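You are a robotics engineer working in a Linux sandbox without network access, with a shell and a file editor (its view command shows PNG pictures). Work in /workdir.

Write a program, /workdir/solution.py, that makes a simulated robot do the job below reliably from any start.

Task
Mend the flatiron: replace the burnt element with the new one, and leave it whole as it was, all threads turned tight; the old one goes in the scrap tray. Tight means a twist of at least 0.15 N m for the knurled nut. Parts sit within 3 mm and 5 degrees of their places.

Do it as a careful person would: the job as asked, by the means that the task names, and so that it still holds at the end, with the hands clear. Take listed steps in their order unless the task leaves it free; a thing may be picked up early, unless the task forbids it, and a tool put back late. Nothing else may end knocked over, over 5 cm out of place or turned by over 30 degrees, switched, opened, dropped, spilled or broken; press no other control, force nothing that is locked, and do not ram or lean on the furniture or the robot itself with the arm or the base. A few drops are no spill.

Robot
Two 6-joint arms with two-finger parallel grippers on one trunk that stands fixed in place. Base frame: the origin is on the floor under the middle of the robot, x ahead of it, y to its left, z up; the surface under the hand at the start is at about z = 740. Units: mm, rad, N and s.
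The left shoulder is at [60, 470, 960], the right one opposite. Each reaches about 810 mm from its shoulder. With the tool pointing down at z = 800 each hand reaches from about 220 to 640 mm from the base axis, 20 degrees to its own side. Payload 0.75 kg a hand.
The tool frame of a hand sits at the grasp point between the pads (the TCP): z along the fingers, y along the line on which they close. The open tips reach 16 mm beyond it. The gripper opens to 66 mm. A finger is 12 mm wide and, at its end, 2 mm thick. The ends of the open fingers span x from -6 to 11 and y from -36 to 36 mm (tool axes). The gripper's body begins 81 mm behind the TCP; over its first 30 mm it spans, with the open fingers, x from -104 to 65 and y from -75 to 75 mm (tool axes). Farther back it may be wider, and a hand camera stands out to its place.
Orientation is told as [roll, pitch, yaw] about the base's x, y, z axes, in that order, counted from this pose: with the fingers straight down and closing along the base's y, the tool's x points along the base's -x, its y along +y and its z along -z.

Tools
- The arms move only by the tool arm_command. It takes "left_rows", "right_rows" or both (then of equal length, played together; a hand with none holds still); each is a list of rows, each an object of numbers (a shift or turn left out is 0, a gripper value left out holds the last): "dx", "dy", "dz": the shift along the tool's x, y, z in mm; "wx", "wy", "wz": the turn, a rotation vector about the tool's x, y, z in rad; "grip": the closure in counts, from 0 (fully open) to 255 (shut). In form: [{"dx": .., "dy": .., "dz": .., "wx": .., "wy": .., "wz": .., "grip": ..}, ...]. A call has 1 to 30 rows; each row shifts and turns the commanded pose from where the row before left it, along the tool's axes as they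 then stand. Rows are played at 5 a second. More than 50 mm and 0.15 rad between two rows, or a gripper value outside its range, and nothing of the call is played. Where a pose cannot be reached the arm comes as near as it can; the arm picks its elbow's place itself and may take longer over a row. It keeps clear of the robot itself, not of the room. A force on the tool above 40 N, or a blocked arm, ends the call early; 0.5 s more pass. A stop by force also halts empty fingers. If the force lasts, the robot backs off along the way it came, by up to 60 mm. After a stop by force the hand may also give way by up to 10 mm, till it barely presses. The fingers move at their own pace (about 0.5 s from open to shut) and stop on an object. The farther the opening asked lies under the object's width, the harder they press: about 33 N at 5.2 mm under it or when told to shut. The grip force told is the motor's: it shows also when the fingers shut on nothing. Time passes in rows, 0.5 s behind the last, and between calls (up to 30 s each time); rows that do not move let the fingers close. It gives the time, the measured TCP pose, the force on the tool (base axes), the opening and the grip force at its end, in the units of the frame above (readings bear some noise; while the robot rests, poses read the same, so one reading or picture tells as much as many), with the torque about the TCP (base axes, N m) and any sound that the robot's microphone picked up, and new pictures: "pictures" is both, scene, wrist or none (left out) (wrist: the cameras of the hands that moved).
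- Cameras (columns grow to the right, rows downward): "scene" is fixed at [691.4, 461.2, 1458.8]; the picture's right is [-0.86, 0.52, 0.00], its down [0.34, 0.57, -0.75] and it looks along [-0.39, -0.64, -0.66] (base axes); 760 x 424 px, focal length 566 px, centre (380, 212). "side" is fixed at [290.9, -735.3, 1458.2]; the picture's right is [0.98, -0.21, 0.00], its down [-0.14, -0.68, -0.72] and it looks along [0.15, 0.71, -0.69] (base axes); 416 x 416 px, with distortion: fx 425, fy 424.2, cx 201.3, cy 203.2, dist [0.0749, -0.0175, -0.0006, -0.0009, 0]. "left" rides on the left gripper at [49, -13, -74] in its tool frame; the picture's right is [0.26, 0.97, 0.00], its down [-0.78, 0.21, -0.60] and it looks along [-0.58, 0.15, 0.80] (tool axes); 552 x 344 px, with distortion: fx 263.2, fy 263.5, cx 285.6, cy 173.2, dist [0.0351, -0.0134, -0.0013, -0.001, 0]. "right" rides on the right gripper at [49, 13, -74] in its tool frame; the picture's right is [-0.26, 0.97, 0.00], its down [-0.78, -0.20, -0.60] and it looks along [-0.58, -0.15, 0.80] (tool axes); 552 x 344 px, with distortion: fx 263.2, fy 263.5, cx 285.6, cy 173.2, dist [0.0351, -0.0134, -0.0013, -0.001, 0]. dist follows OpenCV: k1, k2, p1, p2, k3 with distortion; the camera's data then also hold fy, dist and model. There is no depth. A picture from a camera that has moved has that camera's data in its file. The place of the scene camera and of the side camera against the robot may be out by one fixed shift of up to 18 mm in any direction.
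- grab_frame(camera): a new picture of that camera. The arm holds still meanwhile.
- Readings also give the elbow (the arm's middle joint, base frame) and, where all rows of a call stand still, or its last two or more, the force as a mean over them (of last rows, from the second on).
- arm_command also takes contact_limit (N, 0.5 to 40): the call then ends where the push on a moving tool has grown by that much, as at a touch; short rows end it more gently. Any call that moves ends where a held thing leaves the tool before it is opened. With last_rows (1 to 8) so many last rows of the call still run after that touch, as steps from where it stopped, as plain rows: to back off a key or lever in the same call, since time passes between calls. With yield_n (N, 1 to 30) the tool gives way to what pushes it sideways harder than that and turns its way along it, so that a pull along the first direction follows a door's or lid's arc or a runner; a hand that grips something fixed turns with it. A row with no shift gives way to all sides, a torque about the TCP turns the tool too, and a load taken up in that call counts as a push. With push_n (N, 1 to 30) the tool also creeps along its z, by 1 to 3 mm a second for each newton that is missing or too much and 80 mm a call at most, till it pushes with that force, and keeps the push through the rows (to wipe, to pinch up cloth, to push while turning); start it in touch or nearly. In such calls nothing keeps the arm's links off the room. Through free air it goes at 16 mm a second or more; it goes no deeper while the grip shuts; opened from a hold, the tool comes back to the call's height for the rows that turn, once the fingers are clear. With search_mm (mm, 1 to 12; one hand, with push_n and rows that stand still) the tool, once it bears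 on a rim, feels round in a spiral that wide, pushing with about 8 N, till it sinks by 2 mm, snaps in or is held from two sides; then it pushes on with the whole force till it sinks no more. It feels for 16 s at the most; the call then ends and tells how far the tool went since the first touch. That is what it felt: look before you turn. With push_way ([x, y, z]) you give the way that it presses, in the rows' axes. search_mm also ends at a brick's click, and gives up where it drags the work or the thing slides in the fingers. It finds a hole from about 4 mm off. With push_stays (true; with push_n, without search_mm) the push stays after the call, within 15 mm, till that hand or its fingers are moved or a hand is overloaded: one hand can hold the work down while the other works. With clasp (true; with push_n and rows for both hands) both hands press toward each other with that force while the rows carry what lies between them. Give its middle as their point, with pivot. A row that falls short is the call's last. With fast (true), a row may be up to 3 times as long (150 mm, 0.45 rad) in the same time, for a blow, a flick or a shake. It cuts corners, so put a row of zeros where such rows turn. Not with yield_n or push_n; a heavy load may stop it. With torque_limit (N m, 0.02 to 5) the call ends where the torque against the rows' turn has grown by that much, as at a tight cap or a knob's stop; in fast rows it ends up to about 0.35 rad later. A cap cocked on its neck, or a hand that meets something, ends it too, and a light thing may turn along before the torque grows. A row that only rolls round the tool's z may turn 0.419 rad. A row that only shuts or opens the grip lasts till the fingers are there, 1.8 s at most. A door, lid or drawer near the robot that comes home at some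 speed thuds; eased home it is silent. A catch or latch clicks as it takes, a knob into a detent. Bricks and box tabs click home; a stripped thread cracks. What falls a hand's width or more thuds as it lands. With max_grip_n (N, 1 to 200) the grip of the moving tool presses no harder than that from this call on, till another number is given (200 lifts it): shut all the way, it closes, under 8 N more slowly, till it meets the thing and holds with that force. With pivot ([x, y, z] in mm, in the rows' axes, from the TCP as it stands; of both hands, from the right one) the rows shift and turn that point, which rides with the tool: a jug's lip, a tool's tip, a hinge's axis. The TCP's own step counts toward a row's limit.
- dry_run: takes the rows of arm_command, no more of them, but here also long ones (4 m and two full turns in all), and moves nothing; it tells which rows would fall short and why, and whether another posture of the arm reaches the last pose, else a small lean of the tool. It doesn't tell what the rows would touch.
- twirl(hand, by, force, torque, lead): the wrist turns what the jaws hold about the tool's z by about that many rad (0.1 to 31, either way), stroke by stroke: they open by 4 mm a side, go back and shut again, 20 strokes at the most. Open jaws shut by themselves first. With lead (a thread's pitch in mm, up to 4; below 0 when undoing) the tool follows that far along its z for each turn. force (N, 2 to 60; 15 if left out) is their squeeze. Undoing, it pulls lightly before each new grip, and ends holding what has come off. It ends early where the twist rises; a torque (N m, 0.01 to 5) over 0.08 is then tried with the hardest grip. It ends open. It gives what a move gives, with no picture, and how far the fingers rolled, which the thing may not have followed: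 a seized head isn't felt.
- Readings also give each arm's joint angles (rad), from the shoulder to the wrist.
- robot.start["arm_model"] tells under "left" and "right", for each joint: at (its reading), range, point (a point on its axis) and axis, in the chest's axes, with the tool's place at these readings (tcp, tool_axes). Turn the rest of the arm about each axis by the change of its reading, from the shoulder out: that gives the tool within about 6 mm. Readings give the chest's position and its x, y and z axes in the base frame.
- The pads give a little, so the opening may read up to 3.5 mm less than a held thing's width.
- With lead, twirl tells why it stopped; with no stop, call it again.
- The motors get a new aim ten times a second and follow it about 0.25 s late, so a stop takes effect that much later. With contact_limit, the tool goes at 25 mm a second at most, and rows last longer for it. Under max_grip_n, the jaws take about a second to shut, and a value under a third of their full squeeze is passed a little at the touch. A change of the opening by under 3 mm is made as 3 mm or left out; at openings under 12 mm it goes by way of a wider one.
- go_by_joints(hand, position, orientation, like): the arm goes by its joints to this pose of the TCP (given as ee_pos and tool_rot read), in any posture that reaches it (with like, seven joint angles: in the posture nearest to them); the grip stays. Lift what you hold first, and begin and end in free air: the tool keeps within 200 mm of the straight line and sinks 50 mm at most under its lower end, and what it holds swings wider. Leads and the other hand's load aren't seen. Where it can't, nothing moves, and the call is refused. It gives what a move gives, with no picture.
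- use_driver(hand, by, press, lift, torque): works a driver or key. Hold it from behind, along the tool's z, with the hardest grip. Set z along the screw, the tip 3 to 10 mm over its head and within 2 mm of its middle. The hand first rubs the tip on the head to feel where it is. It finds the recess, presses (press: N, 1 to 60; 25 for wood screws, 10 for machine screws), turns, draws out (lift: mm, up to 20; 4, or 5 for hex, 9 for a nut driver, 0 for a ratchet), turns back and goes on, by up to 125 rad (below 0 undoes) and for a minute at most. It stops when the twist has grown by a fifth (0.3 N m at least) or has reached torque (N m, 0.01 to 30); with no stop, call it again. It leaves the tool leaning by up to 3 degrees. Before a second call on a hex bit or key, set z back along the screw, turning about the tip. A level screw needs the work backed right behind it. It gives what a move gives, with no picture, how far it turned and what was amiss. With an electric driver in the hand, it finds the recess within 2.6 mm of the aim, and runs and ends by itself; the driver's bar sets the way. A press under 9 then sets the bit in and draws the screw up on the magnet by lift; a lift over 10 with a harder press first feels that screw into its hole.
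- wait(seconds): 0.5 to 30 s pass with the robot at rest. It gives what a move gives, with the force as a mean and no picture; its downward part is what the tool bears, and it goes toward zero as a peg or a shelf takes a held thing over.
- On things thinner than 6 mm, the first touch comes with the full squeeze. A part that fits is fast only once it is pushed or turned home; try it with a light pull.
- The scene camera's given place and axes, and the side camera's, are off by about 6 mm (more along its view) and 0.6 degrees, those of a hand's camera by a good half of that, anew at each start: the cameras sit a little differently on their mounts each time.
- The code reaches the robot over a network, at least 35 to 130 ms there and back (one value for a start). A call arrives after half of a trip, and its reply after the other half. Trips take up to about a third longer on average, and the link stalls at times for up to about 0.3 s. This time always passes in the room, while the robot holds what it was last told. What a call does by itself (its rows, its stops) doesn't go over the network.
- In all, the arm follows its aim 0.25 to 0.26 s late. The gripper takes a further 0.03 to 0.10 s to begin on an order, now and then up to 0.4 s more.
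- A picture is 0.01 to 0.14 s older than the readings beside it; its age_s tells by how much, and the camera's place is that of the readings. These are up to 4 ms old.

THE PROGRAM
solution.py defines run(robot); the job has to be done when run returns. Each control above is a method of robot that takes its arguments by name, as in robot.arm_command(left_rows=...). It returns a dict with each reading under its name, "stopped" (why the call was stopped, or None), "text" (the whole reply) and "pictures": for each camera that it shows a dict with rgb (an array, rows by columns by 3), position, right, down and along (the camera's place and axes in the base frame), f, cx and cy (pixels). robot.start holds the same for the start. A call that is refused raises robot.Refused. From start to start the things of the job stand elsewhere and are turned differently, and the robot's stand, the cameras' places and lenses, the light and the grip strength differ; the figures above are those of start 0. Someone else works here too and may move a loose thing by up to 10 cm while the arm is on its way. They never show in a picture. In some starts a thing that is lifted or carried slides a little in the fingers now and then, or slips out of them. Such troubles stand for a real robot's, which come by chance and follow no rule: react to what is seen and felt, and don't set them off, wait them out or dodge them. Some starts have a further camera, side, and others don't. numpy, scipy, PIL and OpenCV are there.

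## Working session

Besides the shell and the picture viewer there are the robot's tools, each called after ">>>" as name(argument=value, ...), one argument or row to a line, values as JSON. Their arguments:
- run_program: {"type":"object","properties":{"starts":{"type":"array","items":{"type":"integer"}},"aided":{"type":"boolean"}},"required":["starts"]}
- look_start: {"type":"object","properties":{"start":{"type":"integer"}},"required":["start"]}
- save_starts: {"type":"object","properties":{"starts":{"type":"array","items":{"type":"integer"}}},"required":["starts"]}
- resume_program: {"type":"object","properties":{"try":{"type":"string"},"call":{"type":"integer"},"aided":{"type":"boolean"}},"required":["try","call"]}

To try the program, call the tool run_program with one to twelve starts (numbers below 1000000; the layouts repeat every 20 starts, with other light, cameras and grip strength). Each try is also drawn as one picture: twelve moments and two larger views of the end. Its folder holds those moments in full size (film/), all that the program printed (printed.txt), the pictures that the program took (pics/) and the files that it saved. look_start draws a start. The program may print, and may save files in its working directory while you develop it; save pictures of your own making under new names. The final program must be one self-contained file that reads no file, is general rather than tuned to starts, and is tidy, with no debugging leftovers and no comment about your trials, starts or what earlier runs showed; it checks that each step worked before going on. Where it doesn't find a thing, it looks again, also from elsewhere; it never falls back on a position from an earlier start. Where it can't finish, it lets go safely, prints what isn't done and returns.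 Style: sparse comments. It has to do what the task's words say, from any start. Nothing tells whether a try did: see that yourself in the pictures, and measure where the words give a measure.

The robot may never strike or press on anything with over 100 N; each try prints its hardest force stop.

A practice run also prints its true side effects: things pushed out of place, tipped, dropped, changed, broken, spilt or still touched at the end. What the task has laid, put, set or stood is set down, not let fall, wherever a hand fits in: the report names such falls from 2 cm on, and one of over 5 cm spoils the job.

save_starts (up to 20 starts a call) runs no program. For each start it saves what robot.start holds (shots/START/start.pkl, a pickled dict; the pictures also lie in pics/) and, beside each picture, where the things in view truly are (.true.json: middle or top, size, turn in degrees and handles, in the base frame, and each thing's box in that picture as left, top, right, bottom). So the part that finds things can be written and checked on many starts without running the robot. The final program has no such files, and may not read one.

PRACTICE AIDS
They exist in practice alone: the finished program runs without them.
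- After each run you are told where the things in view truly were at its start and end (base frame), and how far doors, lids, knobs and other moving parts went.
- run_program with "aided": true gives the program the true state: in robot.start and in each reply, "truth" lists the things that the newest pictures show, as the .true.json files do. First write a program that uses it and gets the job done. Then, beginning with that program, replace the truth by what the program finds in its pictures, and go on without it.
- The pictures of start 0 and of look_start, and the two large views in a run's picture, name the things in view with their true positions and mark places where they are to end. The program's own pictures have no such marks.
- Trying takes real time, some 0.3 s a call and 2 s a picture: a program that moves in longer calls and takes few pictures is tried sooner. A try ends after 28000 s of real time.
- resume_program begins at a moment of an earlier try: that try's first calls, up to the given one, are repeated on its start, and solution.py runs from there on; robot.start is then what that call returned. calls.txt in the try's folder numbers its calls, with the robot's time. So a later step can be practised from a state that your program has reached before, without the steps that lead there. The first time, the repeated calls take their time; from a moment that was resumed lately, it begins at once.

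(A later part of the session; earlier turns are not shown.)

```bash
cd /workdir && ls -la . dev runs tmp && cat dev/a_geom.py dev/b_arm.py
```

```text
.:
total 52
drwxr-xr-x  8 agent agent  4096 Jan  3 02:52 .
drwxr-xr-x 22 root  root   4096 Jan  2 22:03 ..
drwxr-xr-x  2 agent agent  4096 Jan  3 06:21 dev
drwxr-xr-x  2 agent agent  4096 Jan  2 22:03 pics
drwxr-xr-x 17 agent agent  4096 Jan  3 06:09 runs
drwxr-xr-x 22 agent agent  4096 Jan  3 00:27 shots
-rw-r--r--  1 agent agent 12478 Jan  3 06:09 solution.py
drwxr-xr-x  3 agent agent  4096 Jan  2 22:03 start0
drwxr-xr-x  2 agent agent  4096 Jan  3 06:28 tmp

dev:
total 144
drwxr-xr-x 2 agent agent  4096 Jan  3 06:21 .
drwxr-xr-x 8 agent agent  4096 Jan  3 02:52 ..
-rw-r--r-- 1 agent agent  3724 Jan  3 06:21 a_geom.py
-rw-r--r-- 1 agent agent  4872 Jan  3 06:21 b_arm.py
-rw-r--r-- 1 agent agent  2930 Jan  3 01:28 b_arm0.py
-rw-r--r-- 1 agent agent  1768 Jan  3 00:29 base0.py
-rw-r--r-- 1 agent agent  2213 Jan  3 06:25 c_shapes.py
-rw-r--r-- 1 agent agent 13525 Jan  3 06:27 c_vision.py
-rw-r--r-- 1 agent agent  1502 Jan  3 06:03 devlog.py
-rw-r--r-- 1 agent agent  1477 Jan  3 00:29 e1.py
-rw-r--r-- 1 agent agent   737 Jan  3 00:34 e2.py
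-rw-r--r-- 1 agent agent   757 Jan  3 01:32 e3.py
-rw-r--r-- 1 agent agent   725 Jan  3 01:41 e4.py
-rw-r--r-- 1 agent agent  1559 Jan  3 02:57 e5.py
-rw-r--r-- 1 agent agent  1351 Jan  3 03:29 e6.py
-rw-r--r-- 1 agent agent  2091 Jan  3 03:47 e7.py
-rw-r--r-- 1 agent agent  1855 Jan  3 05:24 e8.py
-rw-r--r-- 1 agent agent  2440 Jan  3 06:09 e9.py
-rw-r--r-- 1 agent agent  1376 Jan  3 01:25 fing.py
-rw-r--r-- 1 agent agent  1445 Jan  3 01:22 fit.py
-rw-r--r-- 1 agent agent  2210 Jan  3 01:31 fit2.py
-rw-r--r-- 1 agent agent  2393 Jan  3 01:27 fric.py
-rw-r--r-- 1 agent agent  2814 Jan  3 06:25 h.py
-rw-r--r-- 1 agent agent   604 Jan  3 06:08 lm.py
-rw-r--r-- 1 agent agent   787 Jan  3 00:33 mont.py
-rw-r--r-- 1 agent agent  1322 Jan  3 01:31 ortho.py
-rw-r--r-- 1 agent agent   801 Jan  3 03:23 plot.py
-rw-r--r-- 1 agent agent  1768 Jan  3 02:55 prof.py
-rw-r--r-- 1 agent agent  1359 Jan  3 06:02 q.py
-rw-r--r-- 1 agent agent  5312 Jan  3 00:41 sfm.py
-rw-r--r-- 1 agent agent   281 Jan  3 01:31 t.py

runs:
total 68
drwxr-xr-x 17 agent agent 4096 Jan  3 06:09 .
drwxr-xr-x  8 agent agent 4096 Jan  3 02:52 ..
drwxr-xr-x  4 agent agent 4096 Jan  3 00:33 002_start1
drwxr-xr-x  4 agent agent 4096 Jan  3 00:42 003_start1
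drwxr-xr-x  4 agent agent 4096 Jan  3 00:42 003_start22
drwxr-xr-x  4 agent agent 4096 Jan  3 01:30 004_start1
drwxr-xr-x  4 agent agent 4096 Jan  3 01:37 005_start1
drwxr-xr-x  4 agent agent 4096 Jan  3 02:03 006_start1
drwxr-xr-x  4 agent agent 4096 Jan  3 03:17 007_start1
drwxr-xr-x  4 agent agent 4096 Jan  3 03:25 008_start1
drwxr-xr-x  4 agent agent 4096 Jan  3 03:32 009_start1
drwxr-xr-x  4 agent agent 4096 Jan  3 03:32 009_start2
drwxr-xr-x  4 agent agent 4096 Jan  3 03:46 010_start1
drwxr-xr-x  4 agent agent 4096 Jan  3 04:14 011_start1
drwxr-xr-x  4 agent agent 4096 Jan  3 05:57 012_start1
drwxr-xr-x  4 agent agent 4096 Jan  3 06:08 013_start1
drwxr-xr-x  4 agent agent 4096 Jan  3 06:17 014_start1

tmp:
total 34820
drwxr-xr-x 2 agent agent     4096 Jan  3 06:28 .
drwxr-xr-x 8 agent agent     4096 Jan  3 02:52 ..
-rw-r--r-- 1 agent agent  3562295 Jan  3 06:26 a.png
-rw-r--r-- 1 agent agent      937 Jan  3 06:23 cal1.pkl
-rw-r--r-- 1 agent agent      937 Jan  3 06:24 cal22.pkl
-rw-r--r-- 1 agent agent     1842 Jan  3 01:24 f1
-rw-r--r-- 1 agent agent     1869 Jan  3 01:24 f2
-rw-r--r-- 1 agent agent 18229597 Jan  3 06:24 fing.pkl
-rw-r--r-- 1 agent agent  3569069 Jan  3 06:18 m.png
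-rw-r--r-- 1 agent agent      901 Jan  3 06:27 p.py
-rw-r--r-- 1 agent agent     1652 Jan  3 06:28 p2.py
-rw-r--r-- 1 agent agent  5022140 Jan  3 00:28 scenes0.png
-rw-r--r-- 1 agent agent  5180021 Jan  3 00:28 scenes1.png
-rw-r--r-- 1 agent agent    22977 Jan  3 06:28 true1.pkl
-rw-r--r-- 1 agent agent    22977 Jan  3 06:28 true22.pkl
"""Replace the burnt element of a flatiron with two soft arms and their wrist cameras."""
import math

import cv2
import numpy as np
from scipy import ndimage, sparse, spatial
from scipy.spatial.transform import Rotation

DOWN = np.diag([-1.0, 1.0, -1.0])
UP = np.array([0.0, 0.0, 1.0])


class Trouble(Exception):
    """A step did not work and could not be put right."""


# ---------------------------------------------------------------- geometry

def rot(v):
    return cv2.Rodrigues(np.asarray(v, float).reshape(3, 1))[0]


def rotvec(R):
    return Rotation.from_matrix(R[:3, :3]).as_rotvec()


def frame(p=(0, 0, 0), R=None):
    T = np.eye(4)
    T[:3, 3] = p
    if R is not None:
        T[:3, :3] = R
    return T


def flat(x, y, z, yaw):
    return frame((x, y, z), rot((0, 0, yaw)))


def inv(T):
    return frame(-T[:3, :3].T @ T[:3, 3], T[:3, :3].T)


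def apply(T, pts):
    return np.asarray(pts, float) @ T[:3, :3].T + T[:3, 3]


def shifted(T, d):
    return frame(T[:3, 3] + d, T[:3, :3])


def raised(T, dz):
    return shifted(T, UP * dz)


def between(A, B, s):
    return frame(A[:3, 3] + s * (B[:3, 3] - A[:3, 3]), A[:3, :3] @ rot(s * rotvec(inv(A) @ B)))


def apart(A, B):
    """Distance and angle between two poses."""
    return np.linalg.norm(A[:3, 3] - B[:3, 3]), np.linalg.norm(rotvec(inv(A) @ B))


def yaw_of(T):
    return math.atan2(T[1, 0], T[0, 0])


def tilt_of(T):
    return math.acos(min(1.0, T[2, 2]))


def wrap(a):
    return (a + math.pi) % (2 * math.pi) - math.pi


def unit(v):
    v = np.asarray(v, float)
    return v / np.linalg.norm(v, axis=-1, keepdims=True)


def skew(v):
    S = np.zeros(v.shape[:-1] + (3, 3))
    S[..., 0, 1], S[..., 0, 2], S[..., 1, 2] = -v[..., 2], v[..., 1], -v[..., 0]
    return S - np.swapaxes(S, -1, -2)


def hand_pose(p, heading, pitch=0.0, roll=0.0):
    """Fingers down, camera looking along heading; pitch leans the fingers that way, roll sideways."""
    return frame(p, rot((0, 0, heading)) @ rot((0, -pitch, 0)) @ rot((roll, 0, 0)) @ DOWN)


class Chain:
    """Kinematics of one arm, in the terms of its motor readings."""

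    def __init__(self, start, side):
        m = start["arm_model"][side]
        chest = frame(start["chest position"], np.array(start["chest axes"], float).T)
        self.live = [j for j, a in enumerate(m["axis"]) if np.linalg.norm(a) > 0.5]
        self.axes = unit(np.array(m["axis"])[self.live]) @ chest[:3, :3].T
        self.points = apply(chest, np.array(m["point"])[self.live])
        self.at = np.array(m["at"])[self.live]
        self.range = np.array(m["range"])[self.live]
        self.tool = chest @ frame(m["tcp"], Rotation.from_matrix(np.array(m["tool_axes"]).T).as_matrix())

    def links(self, q):
        T, axes, points = np.eye(4), [], []
        for a, c, d in zip(self.axes, self.points, q - self.at):
            axes.append(T[:3, :3] @ a)
            points.append(T[:3, :3] @ c + T[:3, 3])
            R = rot(a * d)
            T = T @ frame(c - R @ c, R)
        return T @ self.tool, np.array(axes), np.array(points)

    def fk(self, q):
        return self.links(q)[0]

    def ik(self, goal, q):
        """Joint angles near q that give the pose, or None."""
        q = np.array(q, float)
        for _ in range(40):
            T, axes, points = self.links(q)
            err = np.r_[goal[:3, 3] - T[:3, 3], 200 * rotvec(goal @ inv(T))]
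            if np.abs(err).max() < 2e-3:
                return q
            J = np.r_[np.cross(axes, T[:3, 3] - points).T, 200 * axes.T]
            step = np.linalg.solve(J.T @ J + np.eye(6), J.T @ err)
            q = np.clip(q + step * min(1.0, 0.5 / np.abs(step).max()), self.range[:, 0], self.range[:, 1])
        return None


# ---------------------------------------------------------------- the soft arm

class Arm:
    """One arm. Poses are corrected by the joint offsets; orders lead each joint through its friction."""
    BENT = 0.62
    SLACK = np.radians([0.07, 0.09, 0.1, 0.07, 0.07, 0.12])
    TRAIL = np.radians([[0.12, 1.2, 0.08, 0.25, 0.3, 0.1], [-0.12, 0.0, -0.55, 0.1, 0.1, -0.1]])
    TRAIL_SPAN = np.radians([[0.3, 1.3, 0.5, 0.8, 0.8, 0.5], [0.3, 0.6, 0.9, 0.8, 0.8, 0.5]])

    def __init__(self, robot, side):
        self.robot, self.side = robot, side
        self.chain = Chain(robot.start, side)
        self.offset = np.zeros(6)
        self.read(robot.start)
        self.mount = self.fitted_mount = np.eye(4)
        # How far each joint rests from its order after a move down (row 0) or up (row 1) its range.
        self.trail = self.TRAIL.copy()
        self.order = self.q - self.trail.mean(0)
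        self.aim = self.chain.fk(self.order)
        self.goal = self.pose

    def read(self, reply):
        self.reply = reply
        get = lambda name: reply[f"{self.side}_{name}"]
        self.told = frame(get("ee_pos"), Rotation.from_euler("xyz", get("tool_rot")).as_matrix() @ DOWN)
        angles = np.array(get("joint angles"))[self.chain.live]
        q = self.chain.ik(self.told, angles)
        self.q = angles if q is None else q
        self.force, self.torque = np.array(get("force")), np.array(get("torque"))
        self.width = get("gripper_width")

    @property
    def pose(self):
        return self.chain.fk(self.q + self.offset)

    def send(self, rows, **options):
        reply = self.robot.arm_command(**{self.side + "_rows": rows}, **options)
        self.read(reply)
        if reply["stopped"]:
            self.aim, self.order, self.goal = self.told, self.q, self.pose
        return reply

    def rows(self, order):
        aim = self.chain.fk(order)
        dist, angle = apart(self.aim, aim)
        n = max(1, math.ceil(max(dist / 48, angle / 0.145)))
        aims = [between(self.aim, aim, k / n) for k in range(n + 1)]
        steps = [inv(a) @ b for a, b in zip(aims, aims[1:])]
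        self.aim, self.order = aim, order
        return [dict(zip(("dx", "dy", "dz", "wx", "wy", "wz"), map(float, np.r_[s[:3, 3], rotvec(s)]))) for s in steps]

    def move(self, goal, step=30.0, turn=0.1, free=True, **options):
        """Straight move. A free one starts from the measured pose and learns the friction."""
        begin = self.pose if free else self.goal
        dist, angle = apart(begin, goal)
        n = max(1, math.ceil(max(dist / step, angle / turn)))
        q = self.chain.ik(begin, self.q + self.offset)
        order, way, orders = self.order, np.zeros(6), []
        for k in range(1, n + 1):
            pose = between(begin, goal, k / n)
            want = self.chain.ik(pose, q)
            if want is None or want[2] < min(self.BENT, q[2] - 0.02):
                raise Trouble(f"the {self.side} arm cannot reach {np.round(pose[:3, 3])}")
            go = np.abs(want - q) > self.SLACK
            want[:3] = np.where(go[:3], want[:3], q[:3])
            T, axes, points = self.chain.links(want)
            J = np.r_[np.cross(axes, T[:3, 3] - points).T[:2, 3:], 60 * axes.T[:, 3:]]
            want[3:] += np.linalg.lstsq(J, np.r_[(pose - T)[:2, 3], 60 * rotvec(pose @ inv(T))], rcond=None)[0]
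            go = np.abs(want - q) > self.SLACK
            way = np.where(go, np.sign(want - q), way)
            order = np.where(go, want - self.offset - np.where(way > 0, self.trail[1], self.trail[0]), order)
            q = np.where(go, want, q)
            orders.append(order)
        rows = [row for order in orders for row in self.rows(order)] + [{}]
        self.goal = goal
        for i in range(0, len(rows), 30):
            if self.send(rows[i:i + 30], **options)["stopped"]:
                return False
        if free:
            self.trail += 0.8 * np.array([way < 0, way > 0]) * (self.q - order - self.trail)
            self.trail = np.clip(self.trail, self.TRAIL - self.TRAIL_SPAN, self.TRAIL + self.TRAIL_SPAN)
        return True

    def settle(self, goal, side=0.6, height=1.2, tries=5):
        for _ in range(tries):
            self.move(goal)
            miss = self.pose[:3, 3] - goal[:3, 3]
            if np.hypot(*miss[:2]) < side and abs(miss[2]) < height and apart(self.pose, goal)[1] < 0.012:
                break

    def roll(self, angle, rate=0.41):
        """Rows that turn the tool about its own axis."""
        n = math.ceil(abs(angle) / rate)
        self.aim = self.aim @ frame(R=rot((0, 0, angle)))
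        self.order = self.chain.ik(self.aim, self.order)
        return [{"wz": angle / n}] * n

    def grip(self, width, **options):
        return self.send([jaws(width)], **options)


def jaws(width):
    return {"grip": float(np.clip(255 * (1 - width / 66), 0, 255))}
```

```bash
cd /workdir && cat dev/c_shapes.py dev/c_vision.py dev/h.py dev/devlog.py dev/lm.py
```

```text
# ---------------------------------------------------------------- shapes

# How the inside of an edge differs from its outside, in the terms of View.tones.
DARK, COOL, WARM, RED, ANY = (-1, 0, 0), (0, 1, 0), (0, -1, 0), (0, 0, 1), (0, 0, 0)


def solid(pts, shrink=0.0):
    """Outward planes of the convex hull of the points."""
    planes = spatial.ConvexHull(np.array(pts, float)).equations
    return planes[np.unique(planes.round(3), axis=0, return_index=True)[1]] + [0, 0, 0, shrink]


def box(xs, ys, zs):
    return [(x, y, z) for x in xs for y in ys for z in zs]


def oblong(x0, x1, half, z):
    return np.array([(x0, -half, z), (x1, -half, z), (x1, half, z), (x0, half, z)], float)


def circle(x, radius, z, n=16):
    a = np.arange(n) * 2 * math.pi / n
    return np.c_[x + radius * np.cos(a), radius * np.sin(a), np.full(n, z)]


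class Shape:
    """Edge points with their directions and tones, and convex solids that hide what lies behind them."""

    def __init__(self):
        self.points = self.along = self.out = self.tones = np.zeros((0, 3))
        self.solids = []

    def add(self, points, along, tone, up=UP):
        along = np.broadcast_to(unit(along), points.shape)
        self.points, self.along = np.r_[self.points, points], np.r_[self.along, along]
        self.out = np.r_[self.out, np.cross(along, up)]
        self.tones = np.r_[self.tones, np.broadcast_to(tone, points.shape)]

    def line(self, a, b, tone, gap=4.0, up=UP):
        a, b = np.array(a, float), np.array(b, float)
        n = max(1, round(np.linalg.norm(b - a) / gap))
        self.add(a + (np.arange(n)[:, None] + 0.5) / n * (b - a), b - a, tone, up)

    def loop(self, corners, tone, gap=4.0):
        for a, b in zip(corners, np.roll(corners, -1, 0)):
            self.line(a, b, tone, gap)

    def ring(self, x, radius, z, tone, n=16):
        self.add(circle(x, radius, z, n), np.cross(UP, circle(0, 1, 0, n)), tone)

    def block(self, *pts):
        self.solids.append(solid(np.concatenate(pts), 0.3))


FINGER = [solid(box((-3, 9.5), (-1, 3), (17,)) + box((-15, 18), (0, 46), (-50,))),
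          solid(box((-20, 22), (3, 60), (-38, -80)))]
PALM = solid(box((-104, 65), (-75, 75), (-70, -260)))


# ---------------------------------------------------------------- pictures

class View:
    """A wrist picture, its camera pose, and where both hands were."""

    def __init__(self, arm, picture, hands):
        self.arm, self.q, self.nudge = arm, arm.q, np.zeros(6)
        self.hands = [(hand, hand.q, hand.width) for hand in hands]
        self.rgb = picture["rgb"]
        self.focal = np.array([picture["f"], picture.get("fy", picture["f"])])
        self.centre = np.array([picture["cx"], picture["cy"]]) - 0.5
        self.dist = np.array(picture.get("dist", np.zeros(5)), float)
        self.size = np.array(self.rgb.shape[1::-1])
        # Brightness, blue against red, and red against green; the last two ignore shadows.
        r, g, b = np.moveaxis(cv2.GaussianBlur(self.rgb.astype(np.float32), (0, 0), 0.7) + 12, 2, 0)
        total = r + g + b
        self.tones = np.dstack([np.sqrt(total / 191), 3 * (b - r) / total, 3 * (r - g) / total])

    @property
    def pose(self):
        return twisted(self.arm.chain.fk(self.q + self.arm.offset) @ self.arm.mount, self.nudge)

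    def project(self, pts):
        """Pixels of the points, how they change with the points, and which are in the picture."""
        T = self.pose
        p = (pts - T[:3, 3]) @ T[:3, :3]
        z = np.maximum(p[:, 2:], 5.0)
        n = p[:, :2] / z
        r2 = np.minimum((n ** 2).sum(1, keepdims=True), 2.0)
        k1, k2, p1, p2 = self.dist[:4]
        gain = 1 + k1 * r2 + k2 * r2 ** 2
        uv = (n * (gain + 2 * (n @ [p2, p1])[:, None]) + r2 * [p2, p1]) * self.focal + self.centre
        J = np.concatenate([np.broadcast_to(np.eye(2), (len(n), 2, 2)), -n[:, :, None]], 2)
        J = J * (gain * self.focal / z)[:, :, None] @ T[:3, :3].T
        return uv, J, (p[:, 2] > 20) & (uv > 3).all(1) & (uv < self.size - 4).all(1)

    def rays(self, uv):
        K = np.array([[self.focal[0], 0, self.centre[0]], [0, self.focal[1], self.centre[1]], [0, 0, 1]])
        n = cv2.undistortPoints(np.asarray(uv, float).reshape(-1, 1, 2), K, self.dist).reshape(-1, 2)
        return unit(np.c_[n, np.ones(len(n))]) @ self.pose[:3, :3].T

    def clear(self, pts, things=()):
        """Which points neither the hands nor the things hide."""
        solids = [(thing.pose, planes) for thing in things for planes in thing.shape.solids]
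        for hand, q, width in self.hands:
            tool = hand.chain.fk(q + hand.offset)
            for side in (1, -1):
                finger = tool @ np.diag([1, side, 1, 1]) @ frame((0, width / 2, 0))
                solids += [(finger, planes) for planes in FINGER]
            if hand is not self.arm:
                solids.append((tool, PALM))
        eye, free = self.pose[:3, 3], np.ones(len(pts), bool)
        for T, planes in solids:
            normals = planes[:, :3] @ T[:3, :3].T
            out = normals @ (eye - T[:3, 3]) + planes[:, 3]
            slope = (pts - eye) @ normals.T
            t = -out / np.where(np.abs(slope) < 1e-9, 1e-9, slope)
            enter, leave = np.where(slope < 0, t, 0).max(1), np.where(slope < 0, 1, t).min(1)
            free &= enter >= np.minimum(leave, 1)
        return free

    def sample(self, uv):
        uv = uv.astype(np.float32)
        return cv2.remap(self.tones, uv[..., 0], uv[..., 1], cv2.INTER_LINEAR, borderMode=cv2.BORDER_REPLICATE)

    def edges(self, thing, things, reach):
        """For the visible edge points of a thing: their step in tone across the edge, every half pixel."""
        shape, T = thing.shape, thing.pose
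        pts = apply(T, shape.points)
        uv, J, ok = self.project(pts)
        ok &= self.clear(pts, things)
        index = np.flatnonzero(ok)
        if len(index) == 0:
            return None
        pts, uv, J, tone = pts[ok], uv[ok], J[ok], shape.tones[ok]
        along, out = (np.einsum("nij,nj->ni", J, v[ok] @ T[:3, :3].T) for v in (shape.along, shape.out))
        along = unit(along)
        normal = along[:, ::-1] * [1, -1]
        normal *= np.where((normal * out).sum(1, keepdims=True) < 0, -1, 1)
        steps = np.arange(-2 * reach - 2, 2 * reach + 3) / 2
        line = uv[:, None] + steps[:, None] * normal[:, None]
        profile = sum(self.sample(line + k * along[:, None]) for k in (-1, 0, 1)) / 3
        step = profile[:, :-2] - profile[:, 2:]
        signed = np.einsum("nsc,nc->ns", step, tone)
        response = np.where(tone.any(1, keepdims=True), signed, np.linalg.norm(step, axis=2))
        return index, pts, np.einsum("ni,nij->nj", normal, J), steps[1:-1], response

    def match(self, thing, things, reach):
        """Edge points, their pixel shift per mm, the way to the edge found nearby, and its weight."""
        found = self.edges(thing, things, reach)
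        if found is None:
            return np.zeros(0, int), np.zeros((0, 3)), np.zeros((0, 3)), np.zeros(0), np.zeros(0)
        index, pts, gain, steps, response = found
        left, mid, right = response[:, :-2], response[:, 1:-1], response[:, 2:]
        strength = np.maximum(mid - 0.012, 0)
        strength = strength / (strength + 0.04) * ((mid >= left) & (mid > right))
        best = np.arange(len(mid)), (strength * np.exp(-2 * (steps[1:-1] / reach) ** 2)).argmax(1)
        bend = np.maximum(2 * mid - left - right, 1e-6)[best]
        miss = steps[1:-1][best[1]] + np.clip((right - left)[best] / bend, -1, 1) / 4
        return index, pts, gain, miss, strength[best]


class Thing:
    """A shape at a pose; spread says how far (mm, rad) a fit may take it from where it was expected."""

    def __init__(self, name, shape, pose=None):
        self.name, self.shape, self.pose = name, shape, pose
        self.score = self.seen = 0


def twisted(T, d):
    return frame(T[:3, 3] + d[:3], rot(d[3:]) @ T[:3, :3])


def twist(T, ref):
    return np.r_[T[:3, 3] - ref[:3, 3], rotvec(T @ inv(ref))]


def lever(gain, pts, T):
    return np.concatenate([gain, np.cross(pts - T[:3, 3], gain)], -1)


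def spread(side, height, tilt, yaw):
    return np.r_[side, side, height, np.radians([tilt, tilt, yaw])]


VIEW_SPREAD = spread(0.35, 0.35, 0.08, 0.08)
ARM_SPREAD = np.r_[np.radians([1.2, 1.2, 1.2, 3, 3, 4]), 0.3, 0.3, 0.3, np.radians([0.35, 0.35, 0.35])]


def adjust(views, free, scene=(), reaches=(6, 4, 3, 2, 2, 1.5, 1.5), marks=None, arms=(), loose=None):
    """Fits the things in free (thing: spread) and the cameras to the pictures, and with arms their errors too."""
    things, scene = list(free), list({*scene, *free})
    nv, size = len(views), 6 * (len(views) + len(free))
    priors = [thing.pose for thing in things]
    sigma = np.concatenate([(loose or {}).get(v, VIEW_SPREAD) for v in views] + [free[t] for t in things]
                           + [ARM_SPREAD] * len(arms))
    for reach in reaches:
        H, g = np.zeros((size, size)), np.zeros(size)
        poses = [view.pose for view in views]
        for k, thing in enumerate(things):
            hits = thing.seen = 0
            for i, view in enumerate(views):
                _, pts, gain, miss, weight = view.match(thing, scene, reach)
                hits += ((weight > 0.15) & (np.abs(miss) < 0.9)).sum()
                thing.seen += len(pts)
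                weight = weight / (1 + (miss / (0.3 * reach)) ** 2) ** 2 / max(0.6, 0.3 * reach) ** 2
                J = np.c_[-lever(gain, pts, poses[i]), lever(gain, pts, thing.pose)]
                cols = np.r_[6 * i:6 * i + 6, 6 * (nv + k):6 * (nv + k) + 6]
                H[np.ix_(cols, cols)] += J.T * weight @ J
                g[cols] += J.T @ (weight * miss)
            thing.score = hits / max(thing.seen, 1)
        if marks:
            marks.add(H, g, views, reach)
        B = np.eye(size, len(sigma))
        for i, (view, T) in enumerate(zip(views, poses)):
            if view.arm in arms:
                tool, axes, points = view.arm.chain.links(view.q + view.arm.offset)
                R, at = tool[:3, :3].T, size + 12 * arms.index(view.arm)
                axes, points = np.r_[axes, R], np.r_[points, [tool[:3, 3]] * 3]
                turns = np.c_[np.cross(axes, T[:3, 3] - points), axes]
                B[6 * i:6 * i + 6, at:at + 12] = np.r_[turns[:6], np.c_[R, 0 * R], turns[6:]].T
        now = np.concatenate([view.nudge for view in views]
                             + [twist(t.pose, p) for t, p in zip(things, priors)]
                             + [np.r_[a.offset, twist(a.mount @ inv(a.fitted_mount), np.eye(4))] for a in arms])
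        d = np.linalg.solve(B.T @ H @ B + np.diag(sigma ** -2), B.T @ g - now / sigma ** 2)
        for i, view in enumerate(views):
            view.nudge = view.nudge + d[6 * i:6 * i + 6]
        for k, thing in enumerate(things):
            thing.pose = twisted(thing.pose, d[6 * (nv + k):6 * (nv + k) + 6])
        for arm, e in zip(arms, d[size:].reshape(-1, 12)):
            arm.offset = arm.offset + e[:6]
            arm.mount = twisted(np.eye(4), e[6:]) @ arm.mount
        if marks:
            marks.follow((B @ d)[:6 * nv])


class Marks:
    """Spots of texture that several pictures share."""

    def __init__(self, views):
        sift, found = cv2.SIFT_create(nfeatures=1000, contrastThreshold=0.012), []
        for view in views:
            keys, text = sift.detectAndCompute(cv2.cvtColor(view.rgb, cv2.COLOR_RGB2GRAY), None)
            if len(keys) < 8:
                found.append((np.zeros((0, 2)), np.zeros((0, 3)), np.zeros((0, 128))))
                continue
            uv = np.array([key.pt for key in keys]) - 0.25
            rays = view.rays(uv)
            ok = view.clear(view.pose[:3, 3] + 500 * rays)
            found.append((uv[ok], rays[ok], np.sqrt(text / text.sum(1, keepdims=True))[ok]))
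        first = np.cumsum([0] + [len(f[0]) for f in found])
        links = [first[[i, j]] + pair for i in range(len(views)) for j in range(i)
                 for pair in self.pairs(views[i], views[j], found[i], found[j])]
        if len(links) < 60:
            raise Trouble("the pictures share too little texture to calibrate the arms")
        graph = sparse.coo_matrix((np.ones(len(links)), np.array(links).T), (first[-1],) * 2)
        track = sparse.csgraph.connected_components(graph, directed=False)[1]
        owner = np.repeat(np.arange(len(views)), np.diff(first))
        uv, rays = (np.concatenate([f[k] for f in found]) for k in (0, 1))
        eyes = np.array([view.pose[:3, 3] for view in views])[owner]
        seen, points = [], []
        for label in np.flatnonzero(np.bincount(track) > 1):
            k = np.flatnonzero(track == label)
            across = np.eye(3) - rays[k, :, None] * rays[k, None]
            if len(set(owner[k])) == len(k) and np.linalg.eigvalsh(across.mean(0))[0] > 0.004:
                point = np.linalg.solve(across.sum(0), np.einsum("nij,nj->i", across, eyes[k]))
                if ((point - eyes[k]) * rays[k]).sum(1).min() > 60:
                    seen += [(owner[m], len(points), m) for m in k]
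                    points.append(point)
        self.view, self.point, keep = np.array(seen).T
        self.uv, self.points = uv[keep], np.array(points)

    @staticmethod
    def pairs(a, b, found_a, found_b):
        (_, rays_a, text_a), (_, rays_b, text_b) = found_a, found_b
        if min(len(rays_a), len(rays_b)) < 12:
            return []
        A, B = a.pose, b.pose
        gap = np.sqrt(np.maximum(2 - 2 * text_a @ text_b.T, 0))
        j, two = gap.argmin(1), np.partition(gap, 1, axis=1)
        i = np.flatnonzero((two[:, 0] < 0.8 * two[:, 1]) & (gap.argmin(0)[j] == np.arange(len(j))))
        across = np.cross(rays_a[i], rays_b[j[i]])
        i = i[np.abs(across @ (A - B)[:3, 3]) < 60 * np.linalg.norm(across, axis=1)]
        if len(i) < 12:
            return []
        p, q = rays_a[i] @ A[:3, :3], rays_b[j[i]] @ B[:3, :3]
        good = cv2.findEssentialMat(p[:, :2] / p[:, 2:], q[:, :2] / q[:, 2:], np.eye(3), cv2.RANSAC, 0.999, 0.004)[1]
        i = i[good.ravel() > 0] if good is not None else i[:0]
        return np.c_[i, j[i]] if len(i) >= 10 else []

    def add(self, H, g, views, reach):
        """Adds what the marks say about the cameras, with the marks themselves solved for."""
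        n, size = len(self.points), 6 * len(views)
        own, pull, mixed = np.tile(1e-5 * np.eye(3), (n, 1, 1)), np.zeros((n, 3)), np.zeros((n, 3, size))
        errors = []
        for i, view in enumerate(views):
            rows = self.view == i
            k, cols = self.point[rows], slice(6 * i, 6 * i + 6)
            uv, J, _ = view.project(self.points[k])
            miss = self.uv[rows] - uv
            errors.append(np.linalg.norm(miss, axis=1))
            weight = (1 / (1 + (errors[-1] / (0.5 * reach)) ** 2) / max(0.6, 0.1 * reach) ** 2)[:, None, None]
            C = -lever(J, self.points[k, None], view.pose)
            H[cols, cols] += np.einsum("nai,naj->ij", weight * C, C)
            g[cols] += np.einsum("nai,na->i", weight * C, miss)
            own[k] += np.einsum("nai,naj->nij", weight * J, J)
            pull[k] += np.einsum("nai,na->ni", weight * J, miss)
            mixed[k, :, cols] = np.einsum("nai,naj->nij", weight * J, C)
        self.error = np.median(np.concatenate(errors))
        self.drift, self.give = np.linalg.solve(own, pull[..., None])[..., 0], np.linalg.solve(own, mixed)
        H[:size, :size] -= mixed.reshape(-1, size).T @ self.give.reshape(-1, size)
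        g[:size] -= mixed.reshape(-1, size).T @ self.drift.ravel()

    def follow(self, moves):
        self.points = self.points + self.drift - self.give @ moves
# offline harness: load logs into Views
import sys,pickle,copy,time
for f in ('a_geom','b_arm','c_shapes','c_vision'): exec(open(f'/workdir/dev/{f}.py').read())
np.set_printoptions(precision=2,suppress=True,linewidth=170)
class FakeRobot:
    def __init__(s,st): s.start=pickle.load(open(f'/workdir/shots/{st%20}/start.pkl','rb'))
def cam_of(c): return frame(c['position'],Rotation.from_matrix(np.array([c['right'],c['down'],c['along']]).T).as_matrix())
def make_arms(st):
    r=FakeRobot(st); return {s:Arm(r,s) for s in('left','right')}
def load(run,arms,setmount=False):
    V=[];ms={'left':[],'right':[]}
    for l in pickle.load(open(f'/workdir/runs/{run}/log.pkl','rb')):
        d=l['d']; s=l['side']
        if s not in d.get('pictures',{}): continue
        for a in arms.values(): a.read(d)
        v=View(arms[s],d['pictures'][s],arms.values()); v.tag=l.get('tag',''); v.truth=d.get('truth'); V.append(v)
        ms[s].append(inv(arms[s].told)@cam_of(d['pictures'][s]))
    if setmount:
      for s,m in ms.items():
        if m: arms[s].mount=arms[s].fitted_mount=frame(np.mean([x[:3,3] for x in m],0),Rotation.from_matrix([x[:3,:3] for x in m]).mean().as_matrix())
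    return V
def draw(v,things,s=2,reach=1.5,gam=.8):
    im=cv2.resize((255*(v.rgb[...,::-1]/255)**gam).astype(np.uint8),None,fx=s,fy=s,interpolation=cv2.INTER_CUBIC)
    for t in things:
        i,p,g,m,w=v.match(t,things,reach)
        if len(p)==0: continue
        for u,mm,ww in zip(v.project(p)[0],m,w):
            cv2.circle(im,tuple(((u+.5)*s*16-8).astype(int)),18,(0,255,0) if ww>.15 and abs(mm)<.9 else (0,0,255),-1,cv2.LINE_AA,4)
    return im
def sheet(ims,cols,f='/workdir/tmp/a.png'):
    ims=list(ims)
    while len(ims)%cols: ims.append(ims[0]*0)
    cv2.imwrite(f,np.vstack([np.hstack(ims[i:i+cols]) for i in range(0,len(ims),cols)]))
def ortho(v,T,x0,x1,y0,y1,s=4,gam=.8):
    ys,xs=np.meshgrid(np.arange(y1,y0,-1/s),np.arange(x0,x1,1/s),indexing='ij'); P=apply(T,np.stack([xs,ys,xs*0],-1).reshape(-1,3))
    u,_,ok=v.project(P); u=u.reshape(*xs.shape,2).astype(np.float32)
    o=cv2.remap(v.rgb,u[...,0],u[...,1],cv2.INTER_CUBIC)[...,::-1].copy(); o[~ok.reshape(xs.shape)]=0
    return (255*(o/255)**gam).astype(np.uint8)
def ticks(o,x0,y1,s=4):
    for x in range(-400,800,10): cv2.line(o,(int((x-x0)*s),0),(int((x-x0)*s),14 if x%50==0 else 6),(0,255,0) if x else (0,0,255))
    for y in range(-400,800,10): cv2.line(o,(0,int((y1-y)*s)),(14 if y%50==0 else 6,int((y1-y)*s)),(0,255,0) if y else (0,0,255))
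    return o
def calib(A,st,name='cal'):
    for s,(o,m,f) in pickle.load(open(f'/workdir/tmp/{name}{st}.pkl','rb')).items(): A[s].offset,A[s].mount,A[s].fitted_mount=o,m,f
def showcal(A):
    for a in A.values(): print('  ',np.degrees(a.offset),twist(a.mount@inv(a.fitted_mount),np.eye(4))*[1,1,1,57,57,57])

import pickle
np.set_printoptions(precision=2,suppress=True,linewidth=170)
LOGF=open('log.txt','w'); LOG=[]
def say(*a): print(*a,file=LOGF,flush=True)
def truth(d,name): return [(x.get('centre'),x.get('yaw'),x.get('tilt')) for x in d.get('truth',[]) if x['name']==name]
def show(A,tag=''):
    e=A.pose[:3,3]-A.goal[:3,3]
    say(tag,A.side[0],'t',A.reply['t'],'p',A.pose[:3,3],'e',e,np.degrees(rotvec(A.pose@inv(A.goal))),'F',A.force,'T',A.torque,'w',A.width,A.reply[A.side+'_grip_force'],A.reply['stopped'] or '', A.reply.get('sound',''))
def snap(A,tag=''):
    d=A.send([{}],pictures='wrist'); LOG.append(dict(side=A.side,d=d,tag=tag,pose=A.pose,q=A.q)); pickle.dump(LOG,open('log.pkl','wb')); return d
def extra(d):
    return {k:v for k,v in d.items() if not k.startswith(('left_','right_','chest','text','pictures','truth'))}
OFF1={'left':np.radians([1.2,0,.63,-2.78,-.05,2.6]),'right':np.radians([-.72,.37,-.25,1.19,2.79,-5.4])}
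def arms(robot):
    if 'arm_model' not in robot.start:
        robot.start['arm_model']=pickle.load(open('/workdir/shots/1/start.pkl','rb'))['arm_model']
    L,R=Arm(robot,'left'),Arm(robot,'right')
    for A in(L,R): A.offset=OFF1[A.side]; A.goal=A.pose
    return L,R
def look(A,p,h,d=140,pitch=0.0,tag=''):
    T=hand_pose([0,0,0],h,pitch); c=np.array([49,-13*(1 if A.side=='left' else -1),-74]); w=unit([-.45,.15*(1 if A.side=='left' else -1),.88])
    T[:3,3]=np.array(p)-T[:3,:3]@(c+w*d)
    try: A.move(T); snap(A,tag)
    except Trouble as e: say(tag,e)
import sys,pickle,cv2,numpy as np
L=pickle.load(open(sys.argv[1]+'/log.pkl','rb'))
if len(sys.argv)==2: print([(i,l['tag']) for i,l in enumerate(L)]); sys.exit()
cols=int(sys.argv[2]); s=float(sys.argv[3]); ims=[]
for i in map(int,sys.argv[4:]):
    l=L[i]; im=cv2.resize(l['d']['pictures'][l['side']]['rgb'][...,::-1],None,fx=s,fy=s,interpolation=cv2.INTER_CUBIC)
    cv2.putText(im,f"{i} {l['side']} {l['tag']}",(5,18),0,.55,(0,255,255),1); ims.append(im)
while len(ims)%cols: ims.append(ims[0]*0)
cv2.imwrite('/workdir/tmp/m.png',np.vstack([np.hstack(ims[i:i+cols]) for i in range(0,len(ims),cols)]))
```

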